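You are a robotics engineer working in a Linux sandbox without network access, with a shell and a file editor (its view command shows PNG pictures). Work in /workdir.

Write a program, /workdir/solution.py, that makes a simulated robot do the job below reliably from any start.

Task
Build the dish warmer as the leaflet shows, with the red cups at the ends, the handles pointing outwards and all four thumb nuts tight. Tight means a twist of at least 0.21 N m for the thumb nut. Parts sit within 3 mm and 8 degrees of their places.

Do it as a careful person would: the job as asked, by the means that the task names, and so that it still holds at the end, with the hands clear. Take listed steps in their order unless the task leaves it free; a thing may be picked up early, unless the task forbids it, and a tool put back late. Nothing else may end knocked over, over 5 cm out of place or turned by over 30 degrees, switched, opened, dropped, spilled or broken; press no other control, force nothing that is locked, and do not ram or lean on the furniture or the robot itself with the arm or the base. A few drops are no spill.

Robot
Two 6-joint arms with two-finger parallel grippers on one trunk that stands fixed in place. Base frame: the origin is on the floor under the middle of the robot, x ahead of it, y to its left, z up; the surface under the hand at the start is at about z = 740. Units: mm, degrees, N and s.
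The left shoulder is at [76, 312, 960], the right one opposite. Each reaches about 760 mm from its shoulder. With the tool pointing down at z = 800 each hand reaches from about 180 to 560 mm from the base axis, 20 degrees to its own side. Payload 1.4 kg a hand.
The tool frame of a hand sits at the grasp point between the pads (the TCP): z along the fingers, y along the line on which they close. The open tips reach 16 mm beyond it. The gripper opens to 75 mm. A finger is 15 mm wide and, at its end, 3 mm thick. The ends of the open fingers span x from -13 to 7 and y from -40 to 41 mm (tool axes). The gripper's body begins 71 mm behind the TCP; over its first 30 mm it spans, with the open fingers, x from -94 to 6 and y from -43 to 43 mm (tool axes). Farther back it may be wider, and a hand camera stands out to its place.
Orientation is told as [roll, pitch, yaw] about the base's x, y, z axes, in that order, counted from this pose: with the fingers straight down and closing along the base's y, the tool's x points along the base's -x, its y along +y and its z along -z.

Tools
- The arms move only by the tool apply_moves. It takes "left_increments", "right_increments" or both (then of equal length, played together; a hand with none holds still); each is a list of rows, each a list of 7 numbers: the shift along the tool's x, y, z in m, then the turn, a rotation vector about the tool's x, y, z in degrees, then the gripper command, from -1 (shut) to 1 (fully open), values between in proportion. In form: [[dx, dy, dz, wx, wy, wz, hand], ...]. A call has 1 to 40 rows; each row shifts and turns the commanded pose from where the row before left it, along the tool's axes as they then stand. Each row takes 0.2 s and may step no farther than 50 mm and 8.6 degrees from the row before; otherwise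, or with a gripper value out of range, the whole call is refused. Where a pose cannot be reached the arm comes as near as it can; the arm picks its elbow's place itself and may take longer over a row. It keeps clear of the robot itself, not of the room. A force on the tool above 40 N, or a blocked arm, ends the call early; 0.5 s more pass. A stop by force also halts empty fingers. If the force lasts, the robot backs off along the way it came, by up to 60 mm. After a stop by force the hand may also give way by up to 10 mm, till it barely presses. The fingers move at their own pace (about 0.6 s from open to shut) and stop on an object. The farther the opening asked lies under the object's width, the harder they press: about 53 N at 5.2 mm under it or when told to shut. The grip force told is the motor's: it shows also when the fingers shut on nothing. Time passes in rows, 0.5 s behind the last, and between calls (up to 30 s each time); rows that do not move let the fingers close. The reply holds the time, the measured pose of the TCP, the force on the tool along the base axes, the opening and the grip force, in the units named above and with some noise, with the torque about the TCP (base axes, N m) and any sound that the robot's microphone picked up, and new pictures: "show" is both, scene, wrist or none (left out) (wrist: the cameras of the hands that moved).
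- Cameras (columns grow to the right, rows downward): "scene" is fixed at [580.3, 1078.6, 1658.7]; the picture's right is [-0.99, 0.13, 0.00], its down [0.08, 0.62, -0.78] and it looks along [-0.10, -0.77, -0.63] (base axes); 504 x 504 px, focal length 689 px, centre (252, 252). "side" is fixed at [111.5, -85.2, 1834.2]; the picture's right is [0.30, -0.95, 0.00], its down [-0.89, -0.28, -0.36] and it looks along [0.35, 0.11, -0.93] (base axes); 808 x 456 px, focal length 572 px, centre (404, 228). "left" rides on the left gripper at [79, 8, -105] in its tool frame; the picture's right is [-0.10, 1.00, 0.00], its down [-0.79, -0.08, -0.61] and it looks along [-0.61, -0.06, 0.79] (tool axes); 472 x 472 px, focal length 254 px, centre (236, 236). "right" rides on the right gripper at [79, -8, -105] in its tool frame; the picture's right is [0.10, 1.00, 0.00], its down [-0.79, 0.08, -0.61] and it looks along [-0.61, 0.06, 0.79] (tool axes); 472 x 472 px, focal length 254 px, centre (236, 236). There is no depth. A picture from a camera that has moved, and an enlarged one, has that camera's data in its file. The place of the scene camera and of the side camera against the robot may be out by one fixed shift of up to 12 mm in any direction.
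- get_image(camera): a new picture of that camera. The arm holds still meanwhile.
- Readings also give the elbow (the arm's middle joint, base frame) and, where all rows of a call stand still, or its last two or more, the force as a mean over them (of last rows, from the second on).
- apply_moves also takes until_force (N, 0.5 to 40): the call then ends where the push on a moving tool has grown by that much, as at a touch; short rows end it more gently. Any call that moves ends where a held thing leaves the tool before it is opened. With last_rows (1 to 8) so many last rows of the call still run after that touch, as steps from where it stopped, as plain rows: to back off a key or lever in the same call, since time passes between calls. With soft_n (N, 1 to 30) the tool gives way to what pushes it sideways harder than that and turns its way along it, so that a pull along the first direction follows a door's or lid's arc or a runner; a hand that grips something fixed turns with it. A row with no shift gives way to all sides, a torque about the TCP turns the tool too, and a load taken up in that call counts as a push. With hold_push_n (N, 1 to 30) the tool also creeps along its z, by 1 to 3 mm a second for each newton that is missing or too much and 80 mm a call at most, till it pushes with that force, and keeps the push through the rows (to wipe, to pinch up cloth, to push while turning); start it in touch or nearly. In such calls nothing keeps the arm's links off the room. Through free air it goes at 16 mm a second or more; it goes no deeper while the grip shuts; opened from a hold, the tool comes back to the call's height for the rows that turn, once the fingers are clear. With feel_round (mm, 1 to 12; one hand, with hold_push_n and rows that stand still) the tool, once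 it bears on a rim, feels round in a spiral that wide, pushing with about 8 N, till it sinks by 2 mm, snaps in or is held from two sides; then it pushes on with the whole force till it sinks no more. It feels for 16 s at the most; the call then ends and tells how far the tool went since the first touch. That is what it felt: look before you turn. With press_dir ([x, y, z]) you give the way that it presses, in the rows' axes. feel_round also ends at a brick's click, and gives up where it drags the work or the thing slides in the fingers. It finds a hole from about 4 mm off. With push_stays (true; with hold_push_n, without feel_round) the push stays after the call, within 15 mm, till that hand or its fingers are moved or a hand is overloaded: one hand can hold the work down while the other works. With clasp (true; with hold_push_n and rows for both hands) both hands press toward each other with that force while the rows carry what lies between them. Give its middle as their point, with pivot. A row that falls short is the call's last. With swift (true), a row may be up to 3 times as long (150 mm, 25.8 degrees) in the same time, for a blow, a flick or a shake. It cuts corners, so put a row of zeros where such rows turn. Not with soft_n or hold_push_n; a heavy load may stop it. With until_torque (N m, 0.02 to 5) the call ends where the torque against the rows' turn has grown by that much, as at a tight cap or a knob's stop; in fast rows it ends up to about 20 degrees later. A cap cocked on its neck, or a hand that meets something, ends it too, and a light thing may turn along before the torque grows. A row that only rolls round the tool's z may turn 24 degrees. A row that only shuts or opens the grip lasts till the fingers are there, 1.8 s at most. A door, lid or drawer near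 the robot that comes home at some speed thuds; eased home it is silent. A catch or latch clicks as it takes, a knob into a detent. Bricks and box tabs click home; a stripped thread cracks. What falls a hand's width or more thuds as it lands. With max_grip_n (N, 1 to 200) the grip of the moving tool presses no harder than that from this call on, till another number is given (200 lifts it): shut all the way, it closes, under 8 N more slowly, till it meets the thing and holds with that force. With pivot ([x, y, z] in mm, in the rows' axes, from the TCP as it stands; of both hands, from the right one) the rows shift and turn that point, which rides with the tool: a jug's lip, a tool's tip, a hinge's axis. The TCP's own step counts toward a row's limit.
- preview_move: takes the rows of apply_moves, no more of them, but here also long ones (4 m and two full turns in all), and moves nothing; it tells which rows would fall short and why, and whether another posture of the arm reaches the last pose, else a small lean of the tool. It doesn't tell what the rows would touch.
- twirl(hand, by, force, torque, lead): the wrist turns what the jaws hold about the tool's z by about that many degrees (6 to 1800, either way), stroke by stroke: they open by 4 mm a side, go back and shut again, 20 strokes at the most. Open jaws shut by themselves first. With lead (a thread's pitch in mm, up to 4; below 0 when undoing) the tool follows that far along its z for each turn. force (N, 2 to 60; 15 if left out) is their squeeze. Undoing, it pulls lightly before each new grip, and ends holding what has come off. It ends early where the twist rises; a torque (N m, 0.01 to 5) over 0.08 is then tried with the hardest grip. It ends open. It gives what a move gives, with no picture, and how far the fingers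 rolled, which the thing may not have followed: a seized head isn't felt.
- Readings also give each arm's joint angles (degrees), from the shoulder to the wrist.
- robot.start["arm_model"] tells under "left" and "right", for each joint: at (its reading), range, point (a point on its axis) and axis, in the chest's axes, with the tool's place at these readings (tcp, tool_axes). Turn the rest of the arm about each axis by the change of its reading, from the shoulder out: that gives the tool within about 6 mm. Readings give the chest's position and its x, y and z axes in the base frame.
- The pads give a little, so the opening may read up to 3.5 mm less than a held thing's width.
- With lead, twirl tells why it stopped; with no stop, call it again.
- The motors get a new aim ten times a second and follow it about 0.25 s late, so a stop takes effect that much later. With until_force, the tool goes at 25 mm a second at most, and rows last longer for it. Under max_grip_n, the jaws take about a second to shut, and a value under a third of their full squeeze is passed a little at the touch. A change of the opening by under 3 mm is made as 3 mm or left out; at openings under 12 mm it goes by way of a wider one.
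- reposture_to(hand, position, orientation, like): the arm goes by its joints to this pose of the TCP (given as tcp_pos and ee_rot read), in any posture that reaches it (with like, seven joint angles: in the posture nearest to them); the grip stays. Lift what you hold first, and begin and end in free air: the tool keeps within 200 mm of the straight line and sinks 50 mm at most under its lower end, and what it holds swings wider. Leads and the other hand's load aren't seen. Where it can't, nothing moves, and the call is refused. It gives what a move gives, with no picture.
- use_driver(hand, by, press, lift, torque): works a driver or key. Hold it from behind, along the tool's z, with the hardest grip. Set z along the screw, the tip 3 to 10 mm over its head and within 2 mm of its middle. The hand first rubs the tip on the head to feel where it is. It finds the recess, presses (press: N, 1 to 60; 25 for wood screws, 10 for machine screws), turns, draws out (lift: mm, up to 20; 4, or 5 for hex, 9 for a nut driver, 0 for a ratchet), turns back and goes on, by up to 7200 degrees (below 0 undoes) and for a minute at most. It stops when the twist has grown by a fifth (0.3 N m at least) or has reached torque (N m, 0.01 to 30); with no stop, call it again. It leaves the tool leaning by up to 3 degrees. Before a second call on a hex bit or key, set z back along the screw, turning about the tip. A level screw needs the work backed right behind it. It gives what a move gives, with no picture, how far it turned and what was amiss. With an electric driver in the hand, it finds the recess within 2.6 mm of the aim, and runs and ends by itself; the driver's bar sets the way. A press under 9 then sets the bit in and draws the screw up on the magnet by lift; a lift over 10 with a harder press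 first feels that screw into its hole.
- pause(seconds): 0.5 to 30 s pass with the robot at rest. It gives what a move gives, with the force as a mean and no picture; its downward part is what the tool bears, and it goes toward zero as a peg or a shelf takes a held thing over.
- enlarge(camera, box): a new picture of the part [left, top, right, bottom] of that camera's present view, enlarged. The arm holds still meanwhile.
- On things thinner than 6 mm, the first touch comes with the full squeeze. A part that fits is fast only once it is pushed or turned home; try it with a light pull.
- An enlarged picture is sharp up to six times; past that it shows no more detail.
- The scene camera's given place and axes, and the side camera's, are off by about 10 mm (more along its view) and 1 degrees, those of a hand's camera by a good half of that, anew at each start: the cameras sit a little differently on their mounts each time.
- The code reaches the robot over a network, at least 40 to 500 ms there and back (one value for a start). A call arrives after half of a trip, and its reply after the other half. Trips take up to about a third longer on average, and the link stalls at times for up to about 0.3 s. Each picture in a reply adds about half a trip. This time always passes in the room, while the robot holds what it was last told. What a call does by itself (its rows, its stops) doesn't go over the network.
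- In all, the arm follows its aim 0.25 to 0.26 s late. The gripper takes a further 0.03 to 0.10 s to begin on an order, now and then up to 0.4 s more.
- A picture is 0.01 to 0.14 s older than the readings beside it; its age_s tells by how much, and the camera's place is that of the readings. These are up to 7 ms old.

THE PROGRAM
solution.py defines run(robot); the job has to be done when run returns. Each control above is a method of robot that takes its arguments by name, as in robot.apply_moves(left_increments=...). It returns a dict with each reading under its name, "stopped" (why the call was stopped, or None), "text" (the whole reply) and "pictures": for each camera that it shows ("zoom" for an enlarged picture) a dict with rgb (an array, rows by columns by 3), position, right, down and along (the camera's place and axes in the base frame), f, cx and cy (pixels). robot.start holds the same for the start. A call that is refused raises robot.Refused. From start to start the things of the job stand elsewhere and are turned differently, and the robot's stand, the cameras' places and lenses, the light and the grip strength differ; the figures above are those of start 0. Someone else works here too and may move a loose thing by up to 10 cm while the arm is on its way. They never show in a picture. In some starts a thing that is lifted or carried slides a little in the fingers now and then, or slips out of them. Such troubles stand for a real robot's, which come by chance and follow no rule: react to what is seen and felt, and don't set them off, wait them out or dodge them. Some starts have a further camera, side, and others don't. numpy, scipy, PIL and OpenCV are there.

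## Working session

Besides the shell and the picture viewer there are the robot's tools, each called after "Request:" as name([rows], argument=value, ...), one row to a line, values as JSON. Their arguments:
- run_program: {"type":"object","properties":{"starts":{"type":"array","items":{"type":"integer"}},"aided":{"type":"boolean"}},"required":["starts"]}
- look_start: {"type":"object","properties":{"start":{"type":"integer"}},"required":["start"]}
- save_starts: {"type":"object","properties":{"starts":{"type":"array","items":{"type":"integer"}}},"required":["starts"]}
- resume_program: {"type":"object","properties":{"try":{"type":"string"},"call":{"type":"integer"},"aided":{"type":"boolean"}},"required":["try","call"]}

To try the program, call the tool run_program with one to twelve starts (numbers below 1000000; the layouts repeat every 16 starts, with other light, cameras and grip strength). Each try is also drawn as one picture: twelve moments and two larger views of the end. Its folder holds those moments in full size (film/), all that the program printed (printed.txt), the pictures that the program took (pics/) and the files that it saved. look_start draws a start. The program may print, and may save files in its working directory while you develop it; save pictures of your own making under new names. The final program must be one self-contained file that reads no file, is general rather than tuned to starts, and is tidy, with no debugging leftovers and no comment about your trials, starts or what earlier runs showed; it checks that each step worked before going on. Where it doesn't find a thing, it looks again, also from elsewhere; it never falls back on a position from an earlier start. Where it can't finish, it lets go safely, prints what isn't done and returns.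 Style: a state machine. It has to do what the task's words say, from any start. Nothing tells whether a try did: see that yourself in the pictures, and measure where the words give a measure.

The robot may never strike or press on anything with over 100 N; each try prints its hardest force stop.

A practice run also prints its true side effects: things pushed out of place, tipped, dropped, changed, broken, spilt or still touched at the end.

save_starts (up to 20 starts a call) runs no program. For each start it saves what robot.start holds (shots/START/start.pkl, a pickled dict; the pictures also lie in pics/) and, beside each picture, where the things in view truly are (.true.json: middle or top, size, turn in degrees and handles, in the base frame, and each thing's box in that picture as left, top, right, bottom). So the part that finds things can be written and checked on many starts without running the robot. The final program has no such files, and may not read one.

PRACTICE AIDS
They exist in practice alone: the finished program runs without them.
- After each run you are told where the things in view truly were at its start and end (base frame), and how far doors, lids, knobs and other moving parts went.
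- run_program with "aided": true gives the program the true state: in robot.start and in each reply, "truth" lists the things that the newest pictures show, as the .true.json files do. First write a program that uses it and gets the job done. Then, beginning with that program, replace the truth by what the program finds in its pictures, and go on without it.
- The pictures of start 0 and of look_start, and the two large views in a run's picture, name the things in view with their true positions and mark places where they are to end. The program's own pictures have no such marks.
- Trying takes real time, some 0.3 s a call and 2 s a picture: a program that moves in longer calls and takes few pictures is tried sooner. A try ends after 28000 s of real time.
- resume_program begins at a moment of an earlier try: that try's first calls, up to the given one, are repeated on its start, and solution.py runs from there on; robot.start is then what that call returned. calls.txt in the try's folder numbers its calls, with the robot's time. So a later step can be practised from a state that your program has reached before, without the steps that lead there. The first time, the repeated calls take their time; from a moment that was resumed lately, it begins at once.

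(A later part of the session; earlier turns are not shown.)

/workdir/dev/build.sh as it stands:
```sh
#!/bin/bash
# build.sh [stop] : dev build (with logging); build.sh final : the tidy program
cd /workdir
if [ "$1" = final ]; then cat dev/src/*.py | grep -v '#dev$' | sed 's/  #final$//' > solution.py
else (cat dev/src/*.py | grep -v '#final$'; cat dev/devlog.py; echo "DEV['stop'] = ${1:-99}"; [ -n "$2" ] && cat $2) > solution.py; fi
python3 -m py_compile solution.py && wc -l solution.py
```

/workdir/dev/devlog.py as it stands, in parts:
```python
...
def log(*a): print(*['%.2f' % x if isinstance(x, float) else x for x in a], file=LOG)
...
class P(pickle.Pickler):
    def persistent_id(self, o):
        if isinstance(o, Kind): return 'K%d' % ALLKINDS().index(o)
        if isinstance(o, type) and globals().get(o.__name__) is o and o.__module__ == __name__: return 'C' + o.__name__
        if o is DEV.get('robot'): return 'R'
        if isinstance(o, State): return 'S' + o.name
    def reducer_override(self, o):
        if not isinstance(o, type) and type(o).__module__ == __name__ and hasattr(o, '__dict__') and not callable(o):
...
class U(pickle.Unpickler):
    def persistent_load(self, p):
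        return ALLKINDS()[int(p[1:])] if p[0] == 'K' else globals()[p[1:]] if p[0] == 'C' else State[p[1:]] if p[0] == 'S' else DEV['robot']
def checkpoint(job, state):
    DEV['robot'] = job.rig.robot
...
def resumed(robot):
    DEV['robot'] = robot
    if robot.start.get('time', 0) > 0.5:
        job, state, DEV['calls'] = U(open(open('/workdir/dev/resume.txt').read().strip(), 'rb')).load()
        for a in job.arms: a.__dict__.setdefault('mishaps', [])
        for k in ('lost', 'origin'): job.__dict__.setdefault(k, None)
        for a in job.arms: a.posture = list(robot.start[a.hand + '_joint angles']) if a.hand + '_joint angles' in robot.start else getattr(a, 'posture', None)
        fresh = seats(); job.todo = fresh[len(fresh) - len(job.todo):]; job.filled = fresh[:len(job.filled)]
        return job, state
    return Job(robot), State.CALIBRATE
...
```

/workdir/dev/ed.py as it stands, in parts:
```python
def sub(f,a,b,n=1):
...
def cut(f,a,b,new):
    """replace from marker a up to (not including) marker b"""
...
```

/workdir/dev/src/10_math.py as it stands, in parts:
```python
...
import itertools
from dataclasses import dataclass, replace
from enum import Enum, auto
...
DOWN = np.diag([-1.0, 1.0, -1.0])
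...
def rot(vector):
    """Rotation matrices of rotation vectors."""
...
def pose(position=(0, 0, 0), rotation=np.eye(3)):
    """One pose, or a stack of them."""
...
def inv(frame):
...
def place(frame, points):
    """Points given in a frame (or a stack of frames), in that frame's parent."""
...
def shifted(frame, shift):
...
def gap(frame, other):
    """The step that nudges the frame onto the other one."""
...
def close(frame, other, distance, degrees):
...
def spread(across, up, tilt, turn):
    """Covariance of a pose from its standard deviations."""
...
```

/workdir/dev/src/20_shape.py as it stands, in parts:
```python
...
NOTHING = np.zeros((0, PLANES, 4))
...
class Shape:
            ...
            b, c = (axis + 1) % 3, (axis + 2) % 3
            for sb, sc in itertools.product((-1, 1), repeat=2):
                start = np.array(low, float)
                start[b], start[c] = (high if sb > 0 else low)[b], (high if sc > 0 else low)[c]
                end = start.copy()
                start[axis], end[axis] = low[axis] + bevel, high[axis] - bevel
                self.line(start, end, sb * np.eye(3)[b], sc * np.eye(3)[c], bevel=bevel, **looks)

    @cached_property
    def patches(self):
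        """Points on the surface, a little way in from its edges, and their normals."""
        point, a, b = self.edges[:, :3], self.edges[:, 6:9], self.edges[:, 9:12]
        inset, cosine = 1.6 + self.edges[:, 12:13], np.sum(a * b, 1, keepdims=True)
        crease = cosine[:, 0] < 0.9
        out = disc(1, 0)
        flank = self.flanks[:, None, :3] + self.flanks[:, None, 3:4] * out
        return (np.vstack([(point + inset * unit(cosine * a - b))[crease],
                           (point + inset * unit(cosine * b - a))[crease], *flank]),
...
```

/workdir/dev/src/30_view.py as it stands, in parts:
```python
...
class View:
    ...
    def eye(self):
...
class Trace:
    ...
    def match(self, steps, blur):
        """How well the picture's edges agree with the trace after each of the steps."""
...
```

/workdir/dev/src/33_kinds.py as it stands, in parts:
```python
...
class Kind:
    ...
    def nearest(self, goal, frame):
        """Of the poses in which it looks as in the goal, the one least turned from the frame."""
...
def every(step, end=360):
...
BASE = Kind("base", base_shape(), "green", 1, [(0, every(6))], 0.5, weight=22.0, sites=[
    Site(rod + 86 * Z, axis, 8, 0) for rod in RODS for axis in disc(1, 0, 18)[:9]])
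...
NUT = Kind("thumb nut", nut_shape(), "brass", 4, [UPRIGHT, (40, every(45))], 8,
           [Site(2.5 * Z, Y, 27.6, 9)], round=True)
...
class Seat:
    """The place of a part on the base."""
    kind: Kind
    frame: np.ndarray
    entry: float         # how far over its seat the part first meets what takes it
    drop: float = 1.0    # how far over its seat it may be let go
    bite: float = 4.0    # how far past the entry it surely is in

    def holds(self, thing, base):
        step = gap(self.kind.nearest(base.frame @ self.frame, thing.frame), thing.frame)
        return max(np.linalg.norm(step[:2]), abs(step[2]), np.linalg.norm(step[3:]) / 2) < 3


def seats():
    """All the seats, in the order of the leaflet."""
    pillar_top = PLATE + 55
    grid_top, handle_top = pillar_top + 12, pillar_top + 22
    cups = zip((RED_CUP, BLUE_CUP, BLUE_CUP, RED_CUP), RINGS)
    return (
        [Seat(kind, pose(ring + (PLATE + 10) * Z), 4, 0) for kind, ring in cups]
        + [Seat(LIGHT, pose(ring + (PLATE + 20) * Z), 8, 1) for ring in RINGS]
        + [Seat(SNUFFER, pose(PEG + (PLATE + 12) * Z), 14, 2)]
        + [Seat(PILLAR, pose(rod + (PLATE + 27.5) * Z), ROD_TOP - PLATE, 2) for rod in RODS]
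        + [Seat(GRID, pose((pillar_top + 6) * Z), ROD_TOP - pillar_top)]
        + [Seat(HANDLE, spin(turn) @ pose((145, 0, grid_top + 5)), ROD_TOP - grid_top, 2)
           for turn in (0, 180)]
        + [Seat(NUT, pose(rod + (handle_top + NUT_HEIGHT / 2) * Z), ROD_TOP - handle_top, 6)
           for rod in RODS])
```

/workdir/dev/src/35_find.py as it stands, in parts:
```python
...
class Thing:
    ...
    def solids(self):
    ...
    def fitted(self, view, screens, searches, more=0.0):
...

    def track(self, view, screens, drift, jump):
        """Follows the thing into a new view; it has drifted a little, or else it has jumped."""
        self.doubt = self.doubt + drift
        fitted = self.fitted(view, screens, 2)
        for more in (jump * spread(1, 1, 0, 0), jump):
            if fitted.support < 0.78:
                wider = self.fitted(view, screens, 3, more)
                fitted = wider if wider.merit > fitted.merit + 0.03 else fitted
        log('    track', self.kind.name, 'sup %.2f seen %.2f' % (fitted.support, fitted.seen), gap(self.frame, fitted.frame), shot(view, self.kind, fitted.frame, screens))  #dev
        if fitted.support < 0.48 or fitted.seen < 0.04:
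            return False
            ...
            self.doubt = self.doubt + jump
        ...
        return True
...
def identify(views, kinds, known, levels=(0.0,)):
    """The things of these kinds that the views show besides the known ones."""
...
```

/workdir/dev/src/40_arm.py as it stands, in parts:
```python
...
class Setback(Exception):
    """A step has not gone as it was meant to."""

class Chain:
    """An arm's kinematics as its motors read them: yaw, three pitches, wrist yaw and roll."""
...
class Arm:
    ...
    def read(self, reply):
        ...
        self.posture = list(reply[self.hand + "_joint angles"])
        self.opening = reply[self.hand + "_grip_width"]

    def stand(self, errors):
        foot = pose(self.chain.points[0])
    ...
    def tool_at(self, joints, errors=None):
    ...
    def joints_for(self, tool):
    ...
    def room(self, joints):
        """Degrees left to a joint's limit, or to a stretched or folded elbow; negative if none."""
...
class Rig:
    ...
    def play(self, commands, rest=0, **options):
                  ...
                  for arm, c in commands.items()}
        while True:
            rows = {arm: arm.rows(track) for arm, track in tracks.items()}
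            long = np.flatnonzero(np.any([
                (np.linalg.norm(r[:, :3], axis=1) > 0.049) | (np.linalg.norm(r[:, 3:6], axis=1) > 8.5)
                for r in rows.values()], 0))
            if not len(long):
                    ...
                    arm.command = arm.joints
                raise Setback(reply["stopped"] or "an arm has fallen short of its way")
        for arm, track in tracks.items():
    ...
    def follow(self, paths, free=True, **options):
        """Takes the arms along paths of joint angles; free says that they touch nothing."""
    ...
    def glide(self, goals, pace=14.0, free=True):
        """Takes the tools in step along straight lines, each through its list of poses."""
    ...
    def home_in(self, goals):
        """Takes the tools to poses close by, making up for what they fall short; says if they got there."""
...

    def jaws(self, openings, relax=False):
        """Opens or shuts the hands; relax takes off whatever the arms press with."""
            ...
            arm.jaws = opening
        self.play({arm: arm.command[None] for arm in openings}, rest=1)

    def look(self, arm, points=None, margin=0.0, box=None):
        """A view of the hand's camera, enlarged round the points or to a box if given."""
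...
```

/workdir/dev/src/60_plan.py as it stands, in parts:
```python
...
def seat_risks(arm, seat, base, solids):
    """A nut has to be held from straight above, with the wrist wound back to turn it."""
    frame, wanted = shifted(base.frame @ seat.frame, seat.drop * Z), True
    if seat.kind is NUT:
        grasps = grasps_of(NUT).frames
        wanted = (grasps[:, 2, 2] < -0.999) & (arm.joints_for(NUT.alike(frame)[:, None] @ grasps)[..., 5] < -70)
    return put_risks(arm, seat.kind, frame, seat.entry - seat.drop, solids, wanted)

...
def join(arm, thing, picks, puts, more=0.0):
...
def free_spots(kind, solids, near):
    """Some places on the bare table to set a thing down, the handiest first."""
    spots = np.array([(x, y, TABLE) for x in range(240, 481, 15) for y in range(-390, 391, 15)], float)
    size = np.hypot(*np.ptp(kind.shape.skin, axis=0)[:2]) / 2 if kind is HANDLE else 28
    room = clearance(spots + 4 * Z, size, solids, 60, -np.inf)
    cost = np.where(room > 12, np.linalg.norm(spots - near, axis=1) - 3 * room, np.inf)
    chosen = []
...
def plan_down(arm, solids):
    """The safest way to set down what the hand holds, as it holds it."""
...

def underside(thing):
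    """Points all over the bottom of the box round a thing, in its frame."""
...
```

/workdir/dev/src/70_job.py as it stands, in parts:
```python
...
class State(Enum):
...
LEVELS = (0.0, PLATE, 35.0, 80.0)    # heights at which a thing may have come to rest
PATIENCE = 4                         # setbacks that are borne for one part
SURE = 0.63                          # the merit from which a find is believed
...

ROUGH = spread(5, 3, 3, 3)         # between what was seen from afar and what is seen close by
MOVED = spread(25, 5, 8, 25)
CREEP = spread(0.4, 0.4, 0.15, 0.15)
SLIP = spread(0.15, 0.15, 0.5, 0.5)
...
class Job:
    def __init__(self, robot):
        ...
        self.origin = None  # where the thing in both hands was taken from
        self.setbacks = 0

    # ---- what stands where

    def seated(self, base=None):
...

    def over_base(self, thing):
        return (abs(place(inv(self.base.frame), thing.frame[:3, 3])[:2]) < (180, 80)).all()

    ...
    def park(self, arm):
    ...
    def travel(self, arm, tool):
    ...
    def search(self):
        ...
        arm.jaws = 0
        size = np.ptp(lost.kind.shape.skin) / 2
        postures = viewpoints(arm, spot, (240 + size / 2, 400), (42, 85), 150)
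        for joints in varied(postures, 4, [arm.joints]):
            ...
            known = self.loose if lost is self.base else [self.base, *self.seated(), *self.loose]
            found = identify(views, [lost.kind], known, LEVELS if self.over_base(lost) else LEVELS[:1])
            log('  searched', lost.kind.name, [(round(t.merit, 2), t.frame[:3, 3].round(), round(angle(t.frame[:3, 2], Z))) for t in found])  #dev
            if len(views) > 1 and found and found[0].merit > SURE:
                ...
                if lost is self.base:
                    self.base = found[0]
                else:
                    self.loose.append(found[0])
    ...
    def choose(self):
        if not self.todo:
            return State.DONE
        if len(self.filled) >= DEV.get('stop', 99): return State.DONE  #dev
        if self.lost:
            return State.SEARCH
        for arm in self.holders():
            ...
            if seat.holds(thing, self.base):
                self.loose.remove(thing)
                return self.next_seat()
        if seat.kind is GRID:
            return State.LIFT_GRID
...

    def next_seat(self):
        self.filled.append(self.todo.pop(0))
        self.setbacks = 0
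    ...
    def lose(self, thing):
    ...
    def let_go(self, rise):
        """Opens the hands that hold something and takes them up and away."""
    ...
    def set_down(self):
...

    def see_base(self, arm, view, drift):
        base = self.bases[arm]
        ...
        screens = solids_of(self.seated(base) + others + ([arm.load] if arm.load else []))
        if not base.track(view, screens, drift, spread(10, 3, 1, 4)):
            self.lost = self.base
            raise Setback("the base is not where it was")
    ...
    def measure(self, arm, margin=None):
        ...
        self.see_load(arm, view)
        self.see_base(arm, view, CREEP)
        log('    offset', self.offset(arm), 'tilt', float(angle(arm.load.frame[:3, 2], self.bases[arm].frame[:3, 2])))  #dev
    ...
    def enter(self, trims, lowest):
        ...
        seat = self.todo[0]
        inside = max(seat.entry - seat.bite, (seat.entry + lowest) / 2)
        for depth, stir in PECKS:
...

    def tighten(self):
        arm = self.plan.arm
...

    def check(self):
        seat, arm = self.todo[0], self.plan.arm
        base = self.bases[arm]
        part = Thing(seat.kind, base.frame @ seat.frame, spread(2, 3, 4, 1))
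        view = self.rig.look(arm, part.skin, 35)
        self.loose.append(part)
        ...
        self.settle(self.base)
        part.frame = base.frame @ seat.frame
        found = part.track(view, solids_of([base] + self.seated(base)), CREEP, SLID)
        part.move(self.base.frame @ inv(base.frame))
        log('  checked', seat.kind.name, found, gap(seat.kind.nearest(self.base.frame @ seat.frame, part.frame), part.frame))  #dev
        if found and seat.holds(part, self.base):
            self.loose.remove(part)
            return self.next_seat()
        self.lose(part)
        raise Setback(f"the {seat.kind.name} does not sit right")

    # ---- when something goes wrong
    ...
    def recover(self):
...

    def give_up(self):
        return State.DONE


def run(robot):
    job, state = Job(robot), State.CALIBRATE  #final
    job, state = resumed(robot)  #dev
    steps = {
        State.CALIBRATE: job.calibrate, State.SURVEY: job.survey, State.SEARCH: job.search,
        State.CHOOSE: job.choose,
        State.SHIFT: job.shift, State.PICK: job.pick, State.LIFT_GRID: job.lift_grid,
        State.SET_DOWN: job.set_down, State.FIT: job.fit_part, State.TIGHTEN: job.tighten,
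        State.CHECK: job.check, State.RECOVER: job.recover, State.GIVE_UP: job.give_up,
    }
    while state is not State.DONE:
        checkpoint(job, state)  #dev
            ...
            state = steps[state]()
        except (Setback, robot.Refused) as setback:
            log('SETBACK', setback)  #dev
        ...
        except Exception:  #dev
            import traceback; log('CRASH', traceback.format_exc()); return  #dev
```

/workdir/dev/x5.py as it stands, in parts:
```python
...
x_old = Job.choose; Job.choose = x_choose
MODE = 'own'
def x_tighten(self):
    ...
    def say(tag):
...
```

```bash
cd /workdir; grep -E '^(SETBACK|CRASH|  plan|  >>|    !!|    offset)' runs/029_start15/log.txt | sed 's/  */ /g; s/\[ /[/g' | cut -c1-170 | head -80
```

```text
 >> on t 176.60 tcp [-0.65 -0.09 20.57] J6 -72.7 lead -0.7 F [-1.1, 1.3, 6.6] T [-0.11, 0.1, -0.05] w 26.60 59.10
 >> turn 202.50
 >> rolled t 183.70 tcp [-3.09 -1.02 19.87] J6 111.1 lead 1.9 F [2.6, -0.2, 4.3] T [-0.26, -0.34, 0.11] w 26.60 59.00
 offset [-1.3 0.04 8.12] tilt 0.37
 >> pulled t 185.80 tcp [-0.77 -1.35 22.71] J6 111.2 lead -0.1 F [-0.2, 1.1, -10.4] T [0.1, -0.02, 0.05] w 26.60 58.80
 offset [-1.13 0.12 8.37] tilt 0.02
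 >> eased t 187.60 tcp [-1. 1.03 21.86] J6 111.1 lead 0.0 F [0.7, -0.4, 4.3] T [-0.12, 0.11, -0.03] w 26.60 59.20
 >> turn -240.00
 >> back t 197.00 tcp [2.67 0.84 22.79] J6 -111.2 lead -1.1 F [2.9, 3.6, 0.1] T [0.01, 0.06, -0.1] w 37.80 0.10
 >> nut [-0.23 0.13 8.46] in tool [-0.59 -2.72 15.31] base [346.74 -41.49]
 >> shut t 199.10 tcp [0.49 0.82 23.86] J6 -111.5 lead -0.8 F [2.3, 4.0, 0.6] T [-0.05, 0.07, -0.14] w 27.20 15.90
 >> turn 240.00
 >> stroke 0 t 211.20 tcp [-2.64 -0.87 23.14] J6 110.0 lead 1.3 F [5.3, 0.8, -1.4] T [-0.02, -0.07, 0.08] w 26.90 17.20
 >> turn -240.00
 >> back t 220.60 tcp [-0.31 1.06 22.52] J6 -111.1 lead -1.3 F [3.3, 3.3, 0.0] T [-0.11, 0.04, -0.05] w 38.10 0.10
 >> nut [0.29 0.71 8.31] in tool [-0.93 0.8 13.83] base [346.33 -41.08]
 >> shut t 222.70 tcp [0.37 1.21 21.66] J6 -111.4 lead -1.0 F [3.9, 4.3, -0.5] T [-0.1, 0.04, -0.11] w 27.20 16.20
 >> turn 240.00
 >> stroke 1 t 231.60 tcp [-2.66 -0.51 21.07] J6 109.5 lead 1.2 F [4.3, 1.3, 0.0] T [-0.04, -0.24, 0.12] w 26.90 16.00
 >> turn -240.00
 >> back t 240.80 tcp [0.16 0.75 20.39] J6 -111.3 lead -1.2 F [4.3, 3.0, -0.2] T [-0.09, 0.02, -0.08] w 38.10 0.20
 >> nut [0.43 0.89 7.4 ] in tool [-0.5 -0.56 12.65] base [346.46 -40.39]
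 >> shut t 242.90 tcp [0.58 0.86 19.73] J6 -111.9 lead -0.6 F [3.8, 2.1, -0.2] T [-0.18, 0.14, -0.05] w 26.90 16.60
 >> turn 240.00
 >> stroke 2 t 251.40 tcp [-1.04 -0.28 18.99] J6 108.3 lead 1.8 F [4.8, 0.4, -1.1] T [0.04, -0.22, 0.11] w 26.90 16.30
 >> turn -240.00
 >> back t 261.10 tcp [0.58 -1.02 18.4 ] J6 -112.9 lead -0.7 F [4.0, 3.7, 0.1] T [-0.11, 0.05, -0.06] w 37.80 0.00
 >> nut [0.38 0.79 6.13] in tool [1.5 -0.79 12.24] base [346.52 -41.15]
 >> shut t 263.10 tcp [-0.35 -0.6 18.34] J6 -113.2 lead -0.4 F [3.8, 4.2, -0.4] T [-0.13, 0.1, -0.07] w 26.90 17.70
 >> turn 240.00
 >> stroke 3 t 271.70 tcp [-0.39 -0.61 17.53] J6 106.5 lead 2.0 F [3.6, 0.0, 0.4] T [-0.06, -0.27, 0.1] w 26.60 16.00
 >> turn -240.00
 >> back t 280.60 tcp [0.01 -1.37 18.69] J6 -113.1 lead -1.0 F [3.6, 3.4, 0.1] T [-0.12, 0.03, -0.08] w 37.50 0.00
 >> nut [0.34 0.82 5.38] in tool [1.72 -0.79 13.41] base [346.49 -41.3 ]
 >> shut t 282.80 tcp [-0.95 -0.76 18.34] J6 -113.4 lead -0.6 F [3.7, 4.3, 0.4] T [-0.13, 0.03, -0.08] w 26.60 16.00
 >> turn 247.50
 >> stroke 4 t 292.00 tcp [0.32 -0.63 17.82] J6 114.8 lead 0.9 F [4.1, -0.7, 0.2] T [0.04, -0.19, 0.07] w 26.60 17.80
 >> turn -247.50
 >> back t 301.50 tcp [-0.88 -1.73 19.34] J6 -113.9 lead -1.1 F [3.0, 3.8, -0.3] T [0.02, 0.09, -0.04] w 38.60 0.20
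 >> nut [0.16 0.35 4.28] in tool [2.89 -0.37 15.19] base [347.05 -41.93]
 >> shut t 303.60 tcp [-1.52 -2.07 19.32] J6 -114.1 lead -0.9 F [3.5, 3.3, 0.7] T [-0.11, 0.15, -0.05] w 26.90 17.30
 >> turn 247.50
 >> stroke 5 t 314.10 tcp [1.86 -1.33 18.49] J6 113.2 lead 1.4 F [4.9, 0.5, -0.2] T [0.06, -0.02, 0.11] w 26.60 16.30
 >> turn -240.00
 >> back t 323.30 tcp [-1.28 -1.49 19.7 ] J6 -106.9 lead -1.1 F [3.3, 3.2, 0.3] T [-0.03, 0.1, -0.08] w 37.50 0.10
 >> nut [0.16 0.38 3.3 ] in tool [1.24 -0.69 15.99] base [346.65 -41.05]
 >> shut t 325.20 tcp [-0.43 -0.43 19.27] J6 -107.1 lead -0.9 F [3.8, 1.8, -0.3] T [0.04, 0.05, -0.11] w 26.60 17.00
 >> turn 240.00
 >> stroke 6 t 335.00 tcp [0.28 -0.8 18.53] J6 112.5 lead 1.6 F [4.9, 0.7, 0.1] T [-0.06, -0.23, 0.13] w 26.60 17.20
 >> turn -240.00
 >> back t 344.30 tcp [-0.53 -0. 19.59] J6 -107.8 lead -1.2 F [3.0, 2.9, 0.8] T [0.0, 0.1, -0.11] w 37.50 0.10
 >> nut [0.18 0.12 2.16] in tool [0.08 0.2 17.12] base [346.35 -41.16]
 >> shut t 346.40 tcp [-0.39 0.27 19.67] J6 -108.4 lead -0.6 F [4.2, 2.9, 0.7] T [-0.03, 0.17, -0.06] w 26.60 16.00
 >> turn 240.00
 >> stroke 7 t 355.80 tcp [-0.6 -0.78 19.22] J6 111.3 lead 1.8 F [6.1, 1.7, -2.3] T [-0.01, -0.1, 0.1] w 26.60 15.70
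 >> turn -240.00
 >> back t 365.10 tcp [-0.48 1.06 21.25] J6 -109.3 lead -1.0 F [3.2, 4.6, -0.9] T [-0.01, 0.12, -0.09] w 37.50 0.10
 >> nut [0.11 0.29 1.49] in tool [-0.01 0.82 20.13] base [347.04 -41.78]
 >> shut t 367.20 tcp [-1.01 -0.2 20.89] J6 -109.7 lead -0.6 F [3.8, 3.1, -0.2] T [0.01, 0.12, -0.05] w 26.60 17.20
 >> turn 240.00
 !! apply_moves stopped in row 19 (right hand): the held thing left the tool; the commanded pose is now the measured one | right joints allow a turn about the tool's z of
 >> stopped in row 19 (right hand): the held thing left the tool; the commanded pose is now the measured one
 >> stopped t 375.20 tcp [-8.57 17.42 21.58] J6 1.9 lead 0.0 F [-1.7, 0.0, 0.7] T [0.03, -0.08, -0.01] w 0.00 45.00
 >> turn -97.50
 >> nut [-0.13 -1.09 2.03] in tool [18.93 -1.93 19.82] base [347.04 -41.78]
 >> turn 7.50
 >> twist t 383.90 tcp [-21.06 -7.53 23.21] J6 -76.3 lead 1.0 F [-5.3, -2.4, -1.4] T [-0.09, -0.03, 0.08] w 0.00 45.50
 >> turn 7.50
 >> twist t 385.60 tcp [-22. -4.79 24.58] J6 -69.3 lead 0.8 F [-5.9, -2.4, 0.0] T [-0.06, -0.03, 0.08] w 0.00 44.90
 >> turn 7.50
 >> twist t 387.40 tcp [-21.73 -1.87 25.35] J6 -62.8 lead 1.0 F [-5.6, -2.7, -0.1] T [-0.08, 0.02, 0.07] w 0.00 45.20
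 >> turn -52.50
 >> nut [1.41 -0.43 1.7 ] in tool [24.42 0.24 22.76] base [347.04 -41.78]
 >> turn 7.50
 >> twist t 395.10 tcp [-13.46 -17.38 25.4 ] J6 -106.1 lead 1.1 F [-3.6, -3.5, -0.7] T [-0.09, -0.04, 0.09] w 0.00 45.00
 >> turn 7.50
 >> twist t 396.70 tcp [-16.49 -14.8 26.59] J6 -98.7 lead 1.0 F [-3.1, -4.3, -0.6] T [-0.05, -0.02, 0.08] w 0.00 45.40
 >> turn 7.50
 >> twist t 398.50 tcp [-18.31 -12.35 27.48] J6 -91.6 lead 1.1 F [-4.6, -2.4, 0.4] T [-0.09, 0.03, 0.1] w 0.00 45.30
```

```bash
cd /workdir; sed -i "s/^MODE = 'own'/MODE = 'twirl'/" dev/x5.py; dev/build.sh 20 dev/x5.py
```

```text
2257 solution.py
```

Request:
resume_program(try="028_start15", call=98)

```text
start 15: the program ran to its end; ended at 233 s after 14 calls; force stops 0; side effects: none; picture: runs/030_start15/film.png
truly, at the start (base frame, mm): warmer base middle [491.0, -52.0, 792.0], turned -88.0 degrees; top grid middle [647.0, -48.0, 746.0], turned -92.0 degrees; candle cup middle [464.0, 320.0, 758.0], turned -90.0 degrees; tea light middle [530.0, 433.0, 754.0], turned 75.0 degrees; candle cup middle [442.0, 434.0, 756.0], turned -152.0 degrees; tea light middle [561.0, 332.0, 756.0], turned 47.0 degrees; candle cup middle [396.0, 167.0, 750.0], turned -125.0 degrees; tea light middle [536.0, 250.0, 756.0], turned -90.0 degrees; candle cup middle [393.0, 249.0, 750.0], turned -108.0 degrees; tea light middle [536.0, 194.0, 756.0], turned -4.0 degrees; china pillar middle [664.0, 343.0, 749.0], turned -95.0 degrees; china pillar middle [527.0, 383.0, 775.0], turned 3.0 degrees; china pillar middle [645.0, 273.0, 767.0], turned 58.0 degrees; china pillar middle [642.0, 169.0, 767.0], turned -138.0 degrees; wooden handle middle [599.0, -267.0, 756.0], turned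 88.0 degrees; wooden handle middle [601.0, -387.0, 756.0], turned 82.0 degrees
truly, at the end (base frame, mm): warmer base middle [341.0, -31.0, 792.0], turned -89.0 degrees; top grid middle [647.0, -48.0, 746.0], turned -92.0 degrees; candle cup middle [464.0, 320.0, 758.0], turned -90.0 degrees; tea light middle [530.0, 433.0, 754.0], turned 75.0 degrees; candle cup middle [442.0, 434.0, 756.0], turned -152.0 degrees; tea light middle [561.0, 332.0, 756.0], turned 47.0 degrees; candle cup middle [396.0, 167.0, 750.0], turned -125.0 degrees; tea light middle [536.0, 250.0, 756.0], turned -90.0 degrees; candle cup middle [393.0, 249.0, 750.0], turned -108.0 degrees; tea light middle [536.0, 194.0, 756.0], turned -4.0 degrees; china pillar middle [664.0, 343.0, 749.0], turned -95.0 degrees; china pillar middle [527.0, 383.0, 775.0], turned 3.0 degrees; china pillar middle [645.0, 273.0, 767.0], turned 58.0 degrees; china pillar middle [642.0, 169.0, 767.0], turned -138.0 degrees; wooden handle middle [599.0, -267.0, 756.0], turned 88.0 degrees; wooden handle middle [601.0, -387.0, 756.0], turned 82.0 degrees
```

```bash
cd /workdir; grep -E '^(SETBACK|CRASH|  plan|  >>|    offset)' runs/030_start15/log.txt | sed 's/  */ /g; s/\[ /[/g' | cut -c1-400 | head -80
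```

```text
 >> on t 176.60 tcp [-0.65 -0.09 20.57] J6 -72.7 lead -0.7 F [-1.1, 1.3, 6.6] T [-0.11, 0.1, -0.05] w 26.60 59.10
 >> turn 202.50
 >> rolled t 183.70 tcp [-3.2 -1.22 20.07] J6 111.1 lead 1.9 F [2.8, -0.2, 3.9] T [-0.26, -0.35, 0.12] w 26.60 58.70
 offset [-1.25 0.05 8.09] tilt 0.33
 >> pulled t 185.80 tcp [-1.04 -0.93 22.61] J6 111.2 lead -0.1 F [0.1, 0.1, -11.3] T [0.1, -0.01, 0.03] w 26.60 58.90
 offset [-1.17 0.14 8.33] tilt 0.08
 >> eased t 187.60 tcp [-0.58 1.13 21.57] J6 111.1 lead 0.1 F [0.5, -0.2, 5.0] T [-0.11, 0.09, -0.03] w 26.60 59.00
 >> turn -97.50
 >> nut [-0.22 0.68 6.96] in tool [0.26 -1.31 14.3 ] base [343.45 -39.82]
 >> back t 193.20 tcp [-1.32 0.9 21.27] J6 19.4 lead -1.0 F [-5.0, -3.4, -0.5] T [-0.04, -0.07, -0.08] w 37.80 0.10
 >> twirled t 226.40 tcp [6.15 0.23 12.67] J6 117.0 lead -98.7 F [4.8, 1.3, 0.3] T [-0.05, 0.0, 0.13] w 26.60 14.10
 >> nut [-0.52 0.28 7.05] in tool [6.48 0.18 5.71] base [344.29 -40. ]
 >> ['time: 226.4', 'fingers rolled: 91.0', 'strokes: 4', 'stopped: the arm has no room for the strokes']
```

```bash
cd /workdir; cat > dev/stat.py <<'E'
import sys,re,glob,collections,numpy as np
D=collections.defaultdict(list)
for r in sys.argv[1:]:
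  for f in glob.glob('/workdir/runs/%s*/log.txt'%r):
    st=seat=''
    for l in open(f):
        if l.startswith('=='): st=l.split()[1]
        m=re.match(r'  plan (.*?) (left|right)',l)
        if m: seat=m[1]
        if l.startswith('  grid risk'): seat='grid'
        m=re.match(r'    track (.*) sup (\S+) seen (\S+) \[(.*)\]',l)
        if m: g=np.array(m[4].split(),float); D[m[1]+' '+st+(' '+seat if m[1]=='base' else '')].append((float(m[2]),float(m[3]),np.linalg.norm(g[:3])))
for k in sorted(D):
    a=np.array(D[k]); print('%-26s n%4d sup'%(k,len(a)),np.percentile(a[:,0],[0,10,50]).round(2),'seen',np.percentile(a[:,1],[0,10,50]).round(2),'step',np.percentile(a[:,2],[50,90,100]).round(1))
E
python3 dev/stat.py 024
```

```text
base CHECK blue cup        n   6 sup [0.63 0.63 0.66] seen [0.24 0.24 0.26] step [1.9 2.9 3.7]
base CHECK grid            n   1 sup [0.85 0.85 0.85] seen [0.12 0.12 0.12] step [1.2 1.2 1.2]
base CHECK handle          n   1 sup [0.78 0.78 0.78] seen [0.2 0.2 0.2] step [1. 1. 1.]
base CHECK pillar          n   8 sup [0.7  0.74 0.8 ] seen [0.11 0.12 0.13] step [1.9 3.2 3.3]
base CHECK red cup         n   6 sup [0.64 0.66 0.69] seen [0.16 0.16 0.22] step [1.5 1.9 2. ]
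base CHECK snuffer         n   2 sup [0.64 0.65 0.7 ] seen [0.1  0.1  0.12] step [1.  1.4 1.4]
base CHECK tea light       n  11 sup [0.55 0.59 0.65] seen [0.18 0.18 0.2 ] step [1.6 3.4 3.4]
base FIT blue cup          n  20 sup [0.57 0.61 0.69] seen [0.14 0.15 0.18] step [0.9 2.  3.3]
base FIT grid              n   8 sup [0.81 0.81 0.82] seen [0.16 0.2  0.22] step [1.  3.2 3.4]
base FIT handle            n  20 sup [0.66 0.68 0.75] seen [0.03 0.05 0.09] step [1.1 3.8 5.6]
base FIT pillar            n  34 sup [0.65 0.75 0.8 ] seen [0.02 0.06 0.24] step [ 1.7  3.3 11.8]
base FIT red cup           n  20 sup [0.63 0.64 0.7 ] seen [0.1  0.13 0.17] step [1.1 2.8 3.5]
base FIT snuffer           n   7 sup [0.62 0.62 0.71] seen [0.06 0.06 0.08] step [1.3 2.8 3.6]
base FIT tea light         n  41 sup [0.58 0.64 0.72] seen [0.11 0.14 0.22] step [1.1 3.  3.4]
base SHIFT                 n  11 sup [0.75 0.76 0.79] seen [0.31 0.34 0.58] step [2.4 3.8 7.3]
blue cup CHECK             n   6 sup [0.81 0.84 0.88] seen [1. 1. 1.] step [0.7 1.  1.1]
blue cup FIT               n  20 sup [0.79 0.8  0.83] seen [0.73 0.82 0.87] step [0.2 0.9 1.2]
blue cup PICK              n  12 sup [0.7  0.72 0.8 ] seen [0.87 0.87 0.94] step [2.4 5.5 5.7]
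grid CHECK                 n   1 sup [0.91 0.91 0.91] seen [0.44 0.44 0.44] step [2. 2. 2.]
grid FIT                   n   8 sup [0.81 0.82 0.86] seen [0.46 0.46 0.46] step [0.5 2.3 2.8]
grid LIFT_GRID             n   2 sup [0.9 0.9 0.9] seen [0.45 0.45 0.45] step [2.2 2.4 2.4]
handle CHECK               n   1 sup [0.85 0.85 0.85] seen [0.88 0.88 0.88] step [1.5 1.5 1.5]
handle FIT                 n  20 sup [0.82 0.83 0.9 ] seen [0.69 0.69 0.69] step [0.1 0.3 0.6]
handle PICK                n  10 sup [0.76 0.76 0.84] seen [0.69 0.77 0.9 ] step [2.3 4.6 5. ]
handle SET_DOWN            n   3 sup [0.76 0.77 0.83] seen [0.69 0.71 0.8 ] step [0.  0.4 0.5]
pillar CHECK               n   8 sup [0.84 0.85 0.9 ] seen [0.9  0.91 0.92] step [0.9 5.1 8.2]
pillar FIT                 n  34 sup [0.8  0.81 0.92] seen [0.57 0.58 0.63] step [0.3 0.9 2.3]
pillar PICK                n  23 sup [0.77 0.8  0.86] seen [0.57 0.61 0.9 ] step [ 3.1  5.1 10.1]
pillar SET_DOWN            n   2 sup [0.91 0.91 0.93] seen [0.57 0.59 0.69] step [1.6 2.5 2.7]
red cup CHECK              n   6 sup [0.78 0.79 0.85] seen [1. 1. 1.] step [0.7 1.2 1.3]
red cup FIT                n  20 sup [0.7  0.73 0.82] seen [0.8  0.86 0.88] step [0.3 0.8 1. ]
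red cup PICK               n  12 sup [0.69 0.72 0.78] seen [0.85 0.88 0.94] step [2.3 6.4 6.5]
snuffer CHECK              n   2 sup [0.72 0.73 0.76] seen [1. 1. 1.] step [1.2 1.6 1.8]
snuffer FIT                n   7 sup [0.79 0.8  0.82] seen [0.78 0.79 0.79] step [0.4 0.6 0.8]
snuffer PICK               n  15 sup [0.71 0.73 0.84] seen [0.69 0.77 1.  ] step [ 2.4  4.4 12. ]
snuffer SET_DOWN           n   4 sup [0.77 0.79 0.84] seen [0.68 0.7  0.78] step [0.4 0.6 0.8]
tea light CHECK            n  11 sup [0.94 0.94 0.95] seen [0.68 0.69 0.71] step [0.8 1.5 1.6]
tea light FIT              n  41 sup [0.79 0.83 0.88] seen [0.46 0.46 0.72] step [0.6 1.  1.5]
tea light PICK             n  26 sup [0.74 0.77 0.84] seen [0.69 0.72 1.  ] step [ 3.3  6.6 10.7]
```

```bash
cd /workdir; cat > /tmp/e6.py <<'E'
exec(open('dev/ed.py').read())
A='40_arm.py'; J='70_job.py'; K='33_kinds.py'; F='35_find.py'
# ---- arm
sub(A,'''class Chain:''','''class Stopped(Setback):
    """The robot has ended a move early."""


class Chain:''')
sub(A,'''        self.opening = reply[self.hand + "_grip_width"]
''','''        self.opening = reply[self.hand + "_grip_width"]
        self.twist = reply[self.hand + "_wrist_torque"][2]
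''')
sub(A,'''        while True:
            rows = {arm: arm.rows(track) for arm, track in tracks.items()}
            long = np.flatnonzero(np.any([
                (np.linalg.norm(r[:, :3], axis=1) > 0.049) | (np.linalg.norm(r[:, 3:6], axis=1) > 8.5)
''','''        turn = 25.5 if options.get("swift") else 8.5
        while True:
            rows = {arm: arm.rows(track) for arm, track in tracks.items()}
            long = np.flatnonzero(np.any([
                (np.linalg.norm(r[:, :3], axis=1) > 0.049) | (np.linalg.norm(r[:, 3:6], axis=1) > turn)
''')
sub(A,'raise Setback(reply["stopped"] or "an arm','raise Stopped(reply["stopped"] or "an arm')
sub(A,'''    def jaws(self, openings, relax=False):''','''    def jaws(self, openings, relax=False, squeeze=200):''')
sub(A,'''for arm in openings}, rest=1)''','''for arm in openings}, 1, max_grip_n=squeeze)''')
# ---- seats
sub(K,'''    bite: float = 4.0    # how far past the entry it surely is in

    def holds(self, thing, base):
        step = gap(self.kind.nearest(base.frame @ self.frame, thing.frame), thing.frame)
        return max(np.linalg.norm(step[:2]), abs(step[2]), np.linalg.norm(step[3:]) / 2) < 3
''','''    lean: float = 6.0    # how far it may lean till the nuts press it down
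    thread: float = 0.0  # how far it has to be screwed down

    def holds(self, thing, base):
        step = gap(self.kind.nearest(base.frame @ self.frame, thing.frame), thing.frame)
        return (np.linalg.norm(step[:2]) < 3 and -3 < step[2] < 3 + self.thread + self.lean / 12
                and np.linalg.norm(step[3:]) < self.lean)
''')
sub(K,'ROD_TOP - grid_top, 2)','ROD_TOP - grid_top, 2, lean=13)')
sub(K,'ROD_TOP - handle_top, 6)','ROD_TOP - handle_top, 6, thread=8)')
sub(J,'max(seat.entry - seat.bite, (seat.entry + lowest) / 2)','max(seat.entry - 4, (seat.entry + lowest) / 2)')
sub('60_plan.py','[..., 5] < -70)','[..., 5] < 40)')
sub('60_plan.py','with the wrist wound back to turn it','with room in the wrist to turn it')
sub('60_plan.py','for x in range(240, 481, 15)','for x in range(255, 481, 15)')
sub('60_plan.py','np.linalg.norm(spots - near, axis=1) - 3 * room','np.linalg.norm(spots - near, axis=1) - 3 * room - spots[:, 0]')
sub('60_plan.py','''def underside(thing):''','''def arc_over(arm, nut, press=0.0):
    """Postures a degree apart in which the hand holds a nut from above, in the way that it tightens."""
    joints = arm.joints_for(pose(nut + (13.5 - press) * Z, rot(np.outer(every(1), Z)) @ DOWN))
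    joints = joints[np.argsort(joints[:, 5])]
    return max(np.split(joints, np.flatnonzero(arm.room(joints) <= 0)), key=len)[1:]


def underside(thing):''')
# ---- tracking
sub(F,'def track(self, view, screens, drift, jump):','def track(self, view, screens, drift, jump, least=0.48):')
sub(F,'if fitted.support < 0.48 or fitted.seen < 0.04:','if fitted.support < least or fitted.seen < 0.04:')
sub(J,'''    def see_base(self, arm, view, drift):''','''    def see_base(self, arm, view, drift=CREEP):''')
sub(J,'''        if not base.track(view, screens, drift, spread(10, 3, 1, 4)):
''','''        if not (base.track(view, screens, drift, NUDGED, least=0.55)
                or base.track(self.rig.look(arm), screens, drift, PUSHED)):
''')
sub(J,'self.see_base(arm, view, CREEP)','self.see_base(arm, view)')
sub(J,'''CREEP = spread''','''NUDGED = spread(3, 0.5, 0.2, 1.5)
PUSHED = spread(14, 1, 0.3, 5)
CREEP = spread''')
sub(J,'PATIENCE = 4  ','PATIENCE = 8  ')
# ---- nuts
sub(J,'''        if seat.kind is NUT:
            return State.TIGHTEN
        if seat.entry - 9 > lowest:
''','''        if seat.thread:
            self.stroke(arms[0], arms[0].load.frame[:3, 3], 65, 7)
        elif seat.entry - 9 > lowest:
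''')
cut(J,'    def tighten(self):','    def check(self):','')
sub(J,'''        part = Thing(seat.kind, base.frame @ seat.frame, spread(2, 3, 4, 1))
''','''        part = Thing(seat.kind, shifted(base.frame @ seat.frame, seat.thread * Z), spread(2, 3, 4, 1))
''')
sub(J,'''        part.frame = base.frame @ seat.frame
''','''        part.frame = shifted(base.frame @ seat.frame, seat.thread * Z)
''')
sub(J,'''        if found and seat.holds(part, self.base):
            self.loose.remove(part)
            return self.next_seat()
        self.lose(part)
        raise Setback(f"the {seat.kind.name} does not sit right")
''','''        if not (found and seat.holds(part, self.base)):
            self.lose(part)
            raise Setback(f"the {seat.kind.name} does not sit right")
        return State.CHOOSE

    # ---- tightening a nut

    def stroke(self, arm, nut, most, pace, **options):
        """Turns the hand on about a nut, pressing lightly."""
        arc = arc_over(arm, nut, press=3)
        arc = arc[arc[:, 5] > arm.joints[5] + 1][:most]
        if len(arc):
            self.rig.follow({arm: arc[::-pace][::-1]}, free=False, swift=pace > 7, **options)

    def wind_back(self, arm, nut):
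        """Brings the open fingers round the nut, with the wrist wound back."""
        arc = arc_over(arm, nut.frame[:3, 3])
        self.rig.jaws({arm: 46}, relax=True)
        self.rig.follow({arm: arc[:np.searchsorted(arc[:, 5], arm.joints[5]) + 1:20][::-1]}, swift=True)
        self.see_nut(arm, nut)
        tool = arm.tool_at(arc_over(arm, nut.frame[:3, 3])[0])
        if not (close(arm.tool, tool, 3, 5) or self.rig.home_in({arm: tool})):
            raise Setback("the fingers do not get round the thumb nut")

    def see_nut(self, arm, nut):
        view = self.rig.look(arm, nut.skin, 25)
        if not nut.track(view, NOTHING, spread(0.7, 1.5, 0.5, 0.1), spread(4, 3, 2, 0.1)):
            self.lose(nut)
            raise Setback("the thumb nut is not on its rod")

    def grip_nut(self, arm, squeeze):
        self.rig.jaws({arm: 0}, squeeze=squeeze)
        if abs(arm.opening - NUT.sites[0].width) > 3.5:
            raise Setback("the fingers have missed the thumb nut")

    def wrench(self, arm, nut):
        """Twists a nut by steps too short to overstrain it; says whether it has got tight."""
        self.grip_nut(arm, 200)
        loose = 0
        while loose < 3 and arm.room(arm.joints) > 4:
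            before = arm.joints[5]  #dev
            self.stroke(arm, arm.tool[:3, 3] - 10.5 * Z, 3, 3)
            log('    wrench moved %.1f' % (arm.joints[5] - before), 'twist', arm.twist, 'w', arm.opening)  #dev
            if arm.twist > TIGHT:
                return True
            loose = loose + 1 if arm.twist < TIGHT / 2 else 0
        return False

    def tighten(self):
        seat = self.todo[0]
        nut = next(thing for thing in self.loose if thing.kind is NUT and seat.holds(thing, self.base))
        arm, level = self.arms[0 if nut.frame[1, 3] > 0 else 1], place(self.base.frame, seat.frame[:3, 3])[2]
        arm.jaws = 46
        self.travel(arm, shifted(arm.tool_at(arc_over(arm, nut.frame[:3, 3])[0]), 30 * Z))
        nut.doubt = ROUGH
        self.see_nut(arm, nut)
        self.rig.glide({arm: [arm.tool_at(arc_over(arm, nut.frame[:3, 3])[0])]}, 8)
        for _ in range(STROKES):
            self.wind_back(arm, nut)
            height = nut.frame[2, 3] - level
            log('    nut height', height, 'in tool', place(inv(arm.tool), nut.frame[:3, 3]))  #dev
            if height < 1.5 and self.wrench(arm, nut):
                self.rig.jaws({arm: 46}, relax=True)
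                self.rig.glide({arm: [shifted(arm.tool, 40 * Z)]})
                return self.next_seat(nut)
            self.grip_nut(arm, 20)
            with suppress(Stopped):
                self.stroke(arm, nut.frame[:3, 3], 360, 12, until_torque=0.2)
            log('    stroked', arm.joints[5], arm.twist, arm.opening)  #dev
        raise Setback("the thumb nut does not get tight")
''')
sub(J,'''                self.loose.remove(thing)
                return self.next_seat()
''','''                return State.TIGHTEN if seat.thread else self.next_seat(thing)
''')
sub(J,'''    def next_seat(self):
''','''    def next_seat(self, part):
        self.loose.remove(part)
''')
sub(J,'''ROUGH = spread(5, 3, 3, 3) ''','''STROKES = 16     # more than a nut needs
TIGHT = 0.5      # N m as the wrist reads it, with its own friction

ROUGH = spread(5, 3, 3, 3) ''')
sub('10_math.py','from dataclasses','from contextlib import suppress\nfrom dataclasses')
# ---- search
sub(J,'''            found = identify(views, [lost.kind], known, LEVELS if self.over_base(lost) else LEVELS[:1])
''','''            found = identify(views, [kind], known, levels)
''')
sub(J,'''        size = np.ptp(lost.kind.shape.skin) / 2
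''','''        kind, size = lost.kind, np.ptp(lost.kind.shape.skin) / 2
        levels = LEVELS if lost is not self.base and self.over_base(lost, 100) else LEVELS[:1]
        if lost is self.base:
            kind = replace(BASE, shape=BASE.shape.carrying(self.seated(Thing(BASE, np.eye(4)))))
''')
sub(J,'''                    self.base = found[0]
''','''                    self.base = replace(found[0], kind=BASE)
''')
sub(J,'''    def over_base(self, thing):
        return (abs(place(inv(self.base.frame), thing.frame[:3, 3])[:2]) < (180, 80)).all()''','''    def over_base(self, thing, margin=15):
        return (abs(place(inv(self.base.frame), thing.frame[:3, 3])[:2]) - (165, 65) < margin).all()''')
sub('20_shape.py','''    @cached_property
    def patches(self):''','''    def carrying(self, things):
        """This shape, in sight of which the things stand upright where their frames say."""
        shape = copy(self)
        for thing in things:
            edges, flanks = thing.kind.shape.edges.copy(), thing.kind.shape.flanks.copy()
            edges[:, :12] = edges[:, :12] @ np.kron(np.eye(4), thing.frame[:3, :3].T)
            edges[:, :3] += thing.frame[:3, 3]
            flanks[:, :3] += thing.frame[:3, 3]
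            shape.edges, shape.flanks = np.vstack([shape.edges, edges]), np.vstack([shape.flanks, flanks])
            shape.solids = np.concatenate([shape.solids, thing.solids])
        return shape

    @cached_property
    def patches(self):''')
sub('10_math.py','from dataclasses','from copy import copy\nfrom dataclasses')
# ---- ending
sub(J,'''        if not self.todo:
            return State.DONE
''','''        if not self.todo:
            for arm in self.arms:
                self.park(arm)
            return State.DONE
''')
sub(J,'''    def give_up(self):
        return State.DONE
''','''    def give_up(self):
        """Sets down what the hands hold and takes them out of the way, as far as that works."""
        with suppress(*self.troubles):
            self.recover()
        for arm in self.arms:
            with suppress(*self.troubles):
                if arm.load:
                    self.plan = plan_down(arm, self.solids())
                    self.set_down()
            with suppress(*self.troubles):
                if arm.load:
                    self.let_go(45)
                self.park(arm)
        return State.DONE
''')
sub(J,'''        self.setbacks = 0

    # ---- what stands''','''        self.setbacks = 0
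        self.troubles = Setback, robot.Refused

    # ---- what stands''')
sub(J,'except (Setback, robot.Refused) as setback:','except job.troubles as setback:')
sub(J,'''            import traceback; log('CRASH', traceback.format_exc()); return  #dev
''','''            import traceback; log('CRASH', traceback.format_exc()); return  #dev
    if job.todo:
        print("Not done:", ", ".join(seat.kind.name for seat in job.todo))
    else:
        print("The dish warmer is built, and its four nuts are tight.")
''')
sub('/workdir/dev/devlog.py','''        if o is DEV.get('robot'): return 'R'
''','''        if o is DEV.get('robot'): return 'R'
        if o is DEV['robot'].Refused: return 'X'
''')
sub('/workdir/dev/devlog.py',"else DEV['robot']\n","else DEV['robot'].Refused if p == 'X' else DEV['robot']\n")
sub('/workdir/dev/devlog.py',"        fresh = seats()","        job.troubles = Setback, robot.Refused\n        fresh = seats()")
E
python3 /tmp/e6.py; cat > dev/x6.py <<'E'
x_wrench = Job.wrench
def x_more(self, arm, nut):
    ok = x_wrench(self, arm, nut)
    if ok and len(self.todo) == 1:
        for most in (4, 5, 6, 8, 10, 13, 13):
            before = arm.joints[5]
            self.stroke(arm, arm.tool[:3, 3] - 10.5 * Z, most, 2)
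            log('    wrench more', most, 'moved %.1f' % (arm.joints[5] - before), 'twist', arm.twist, 'w', arm.opening)
    return ok
Job.wrench = x_more
E
dev/build.sh 99 dev/x6.py; grep -n "def patches" -B2 dev/src/20_shape.py | head -3
```

```text
2327 solution.py
129-
130-    @cached_property
131:    def patches(self):
```

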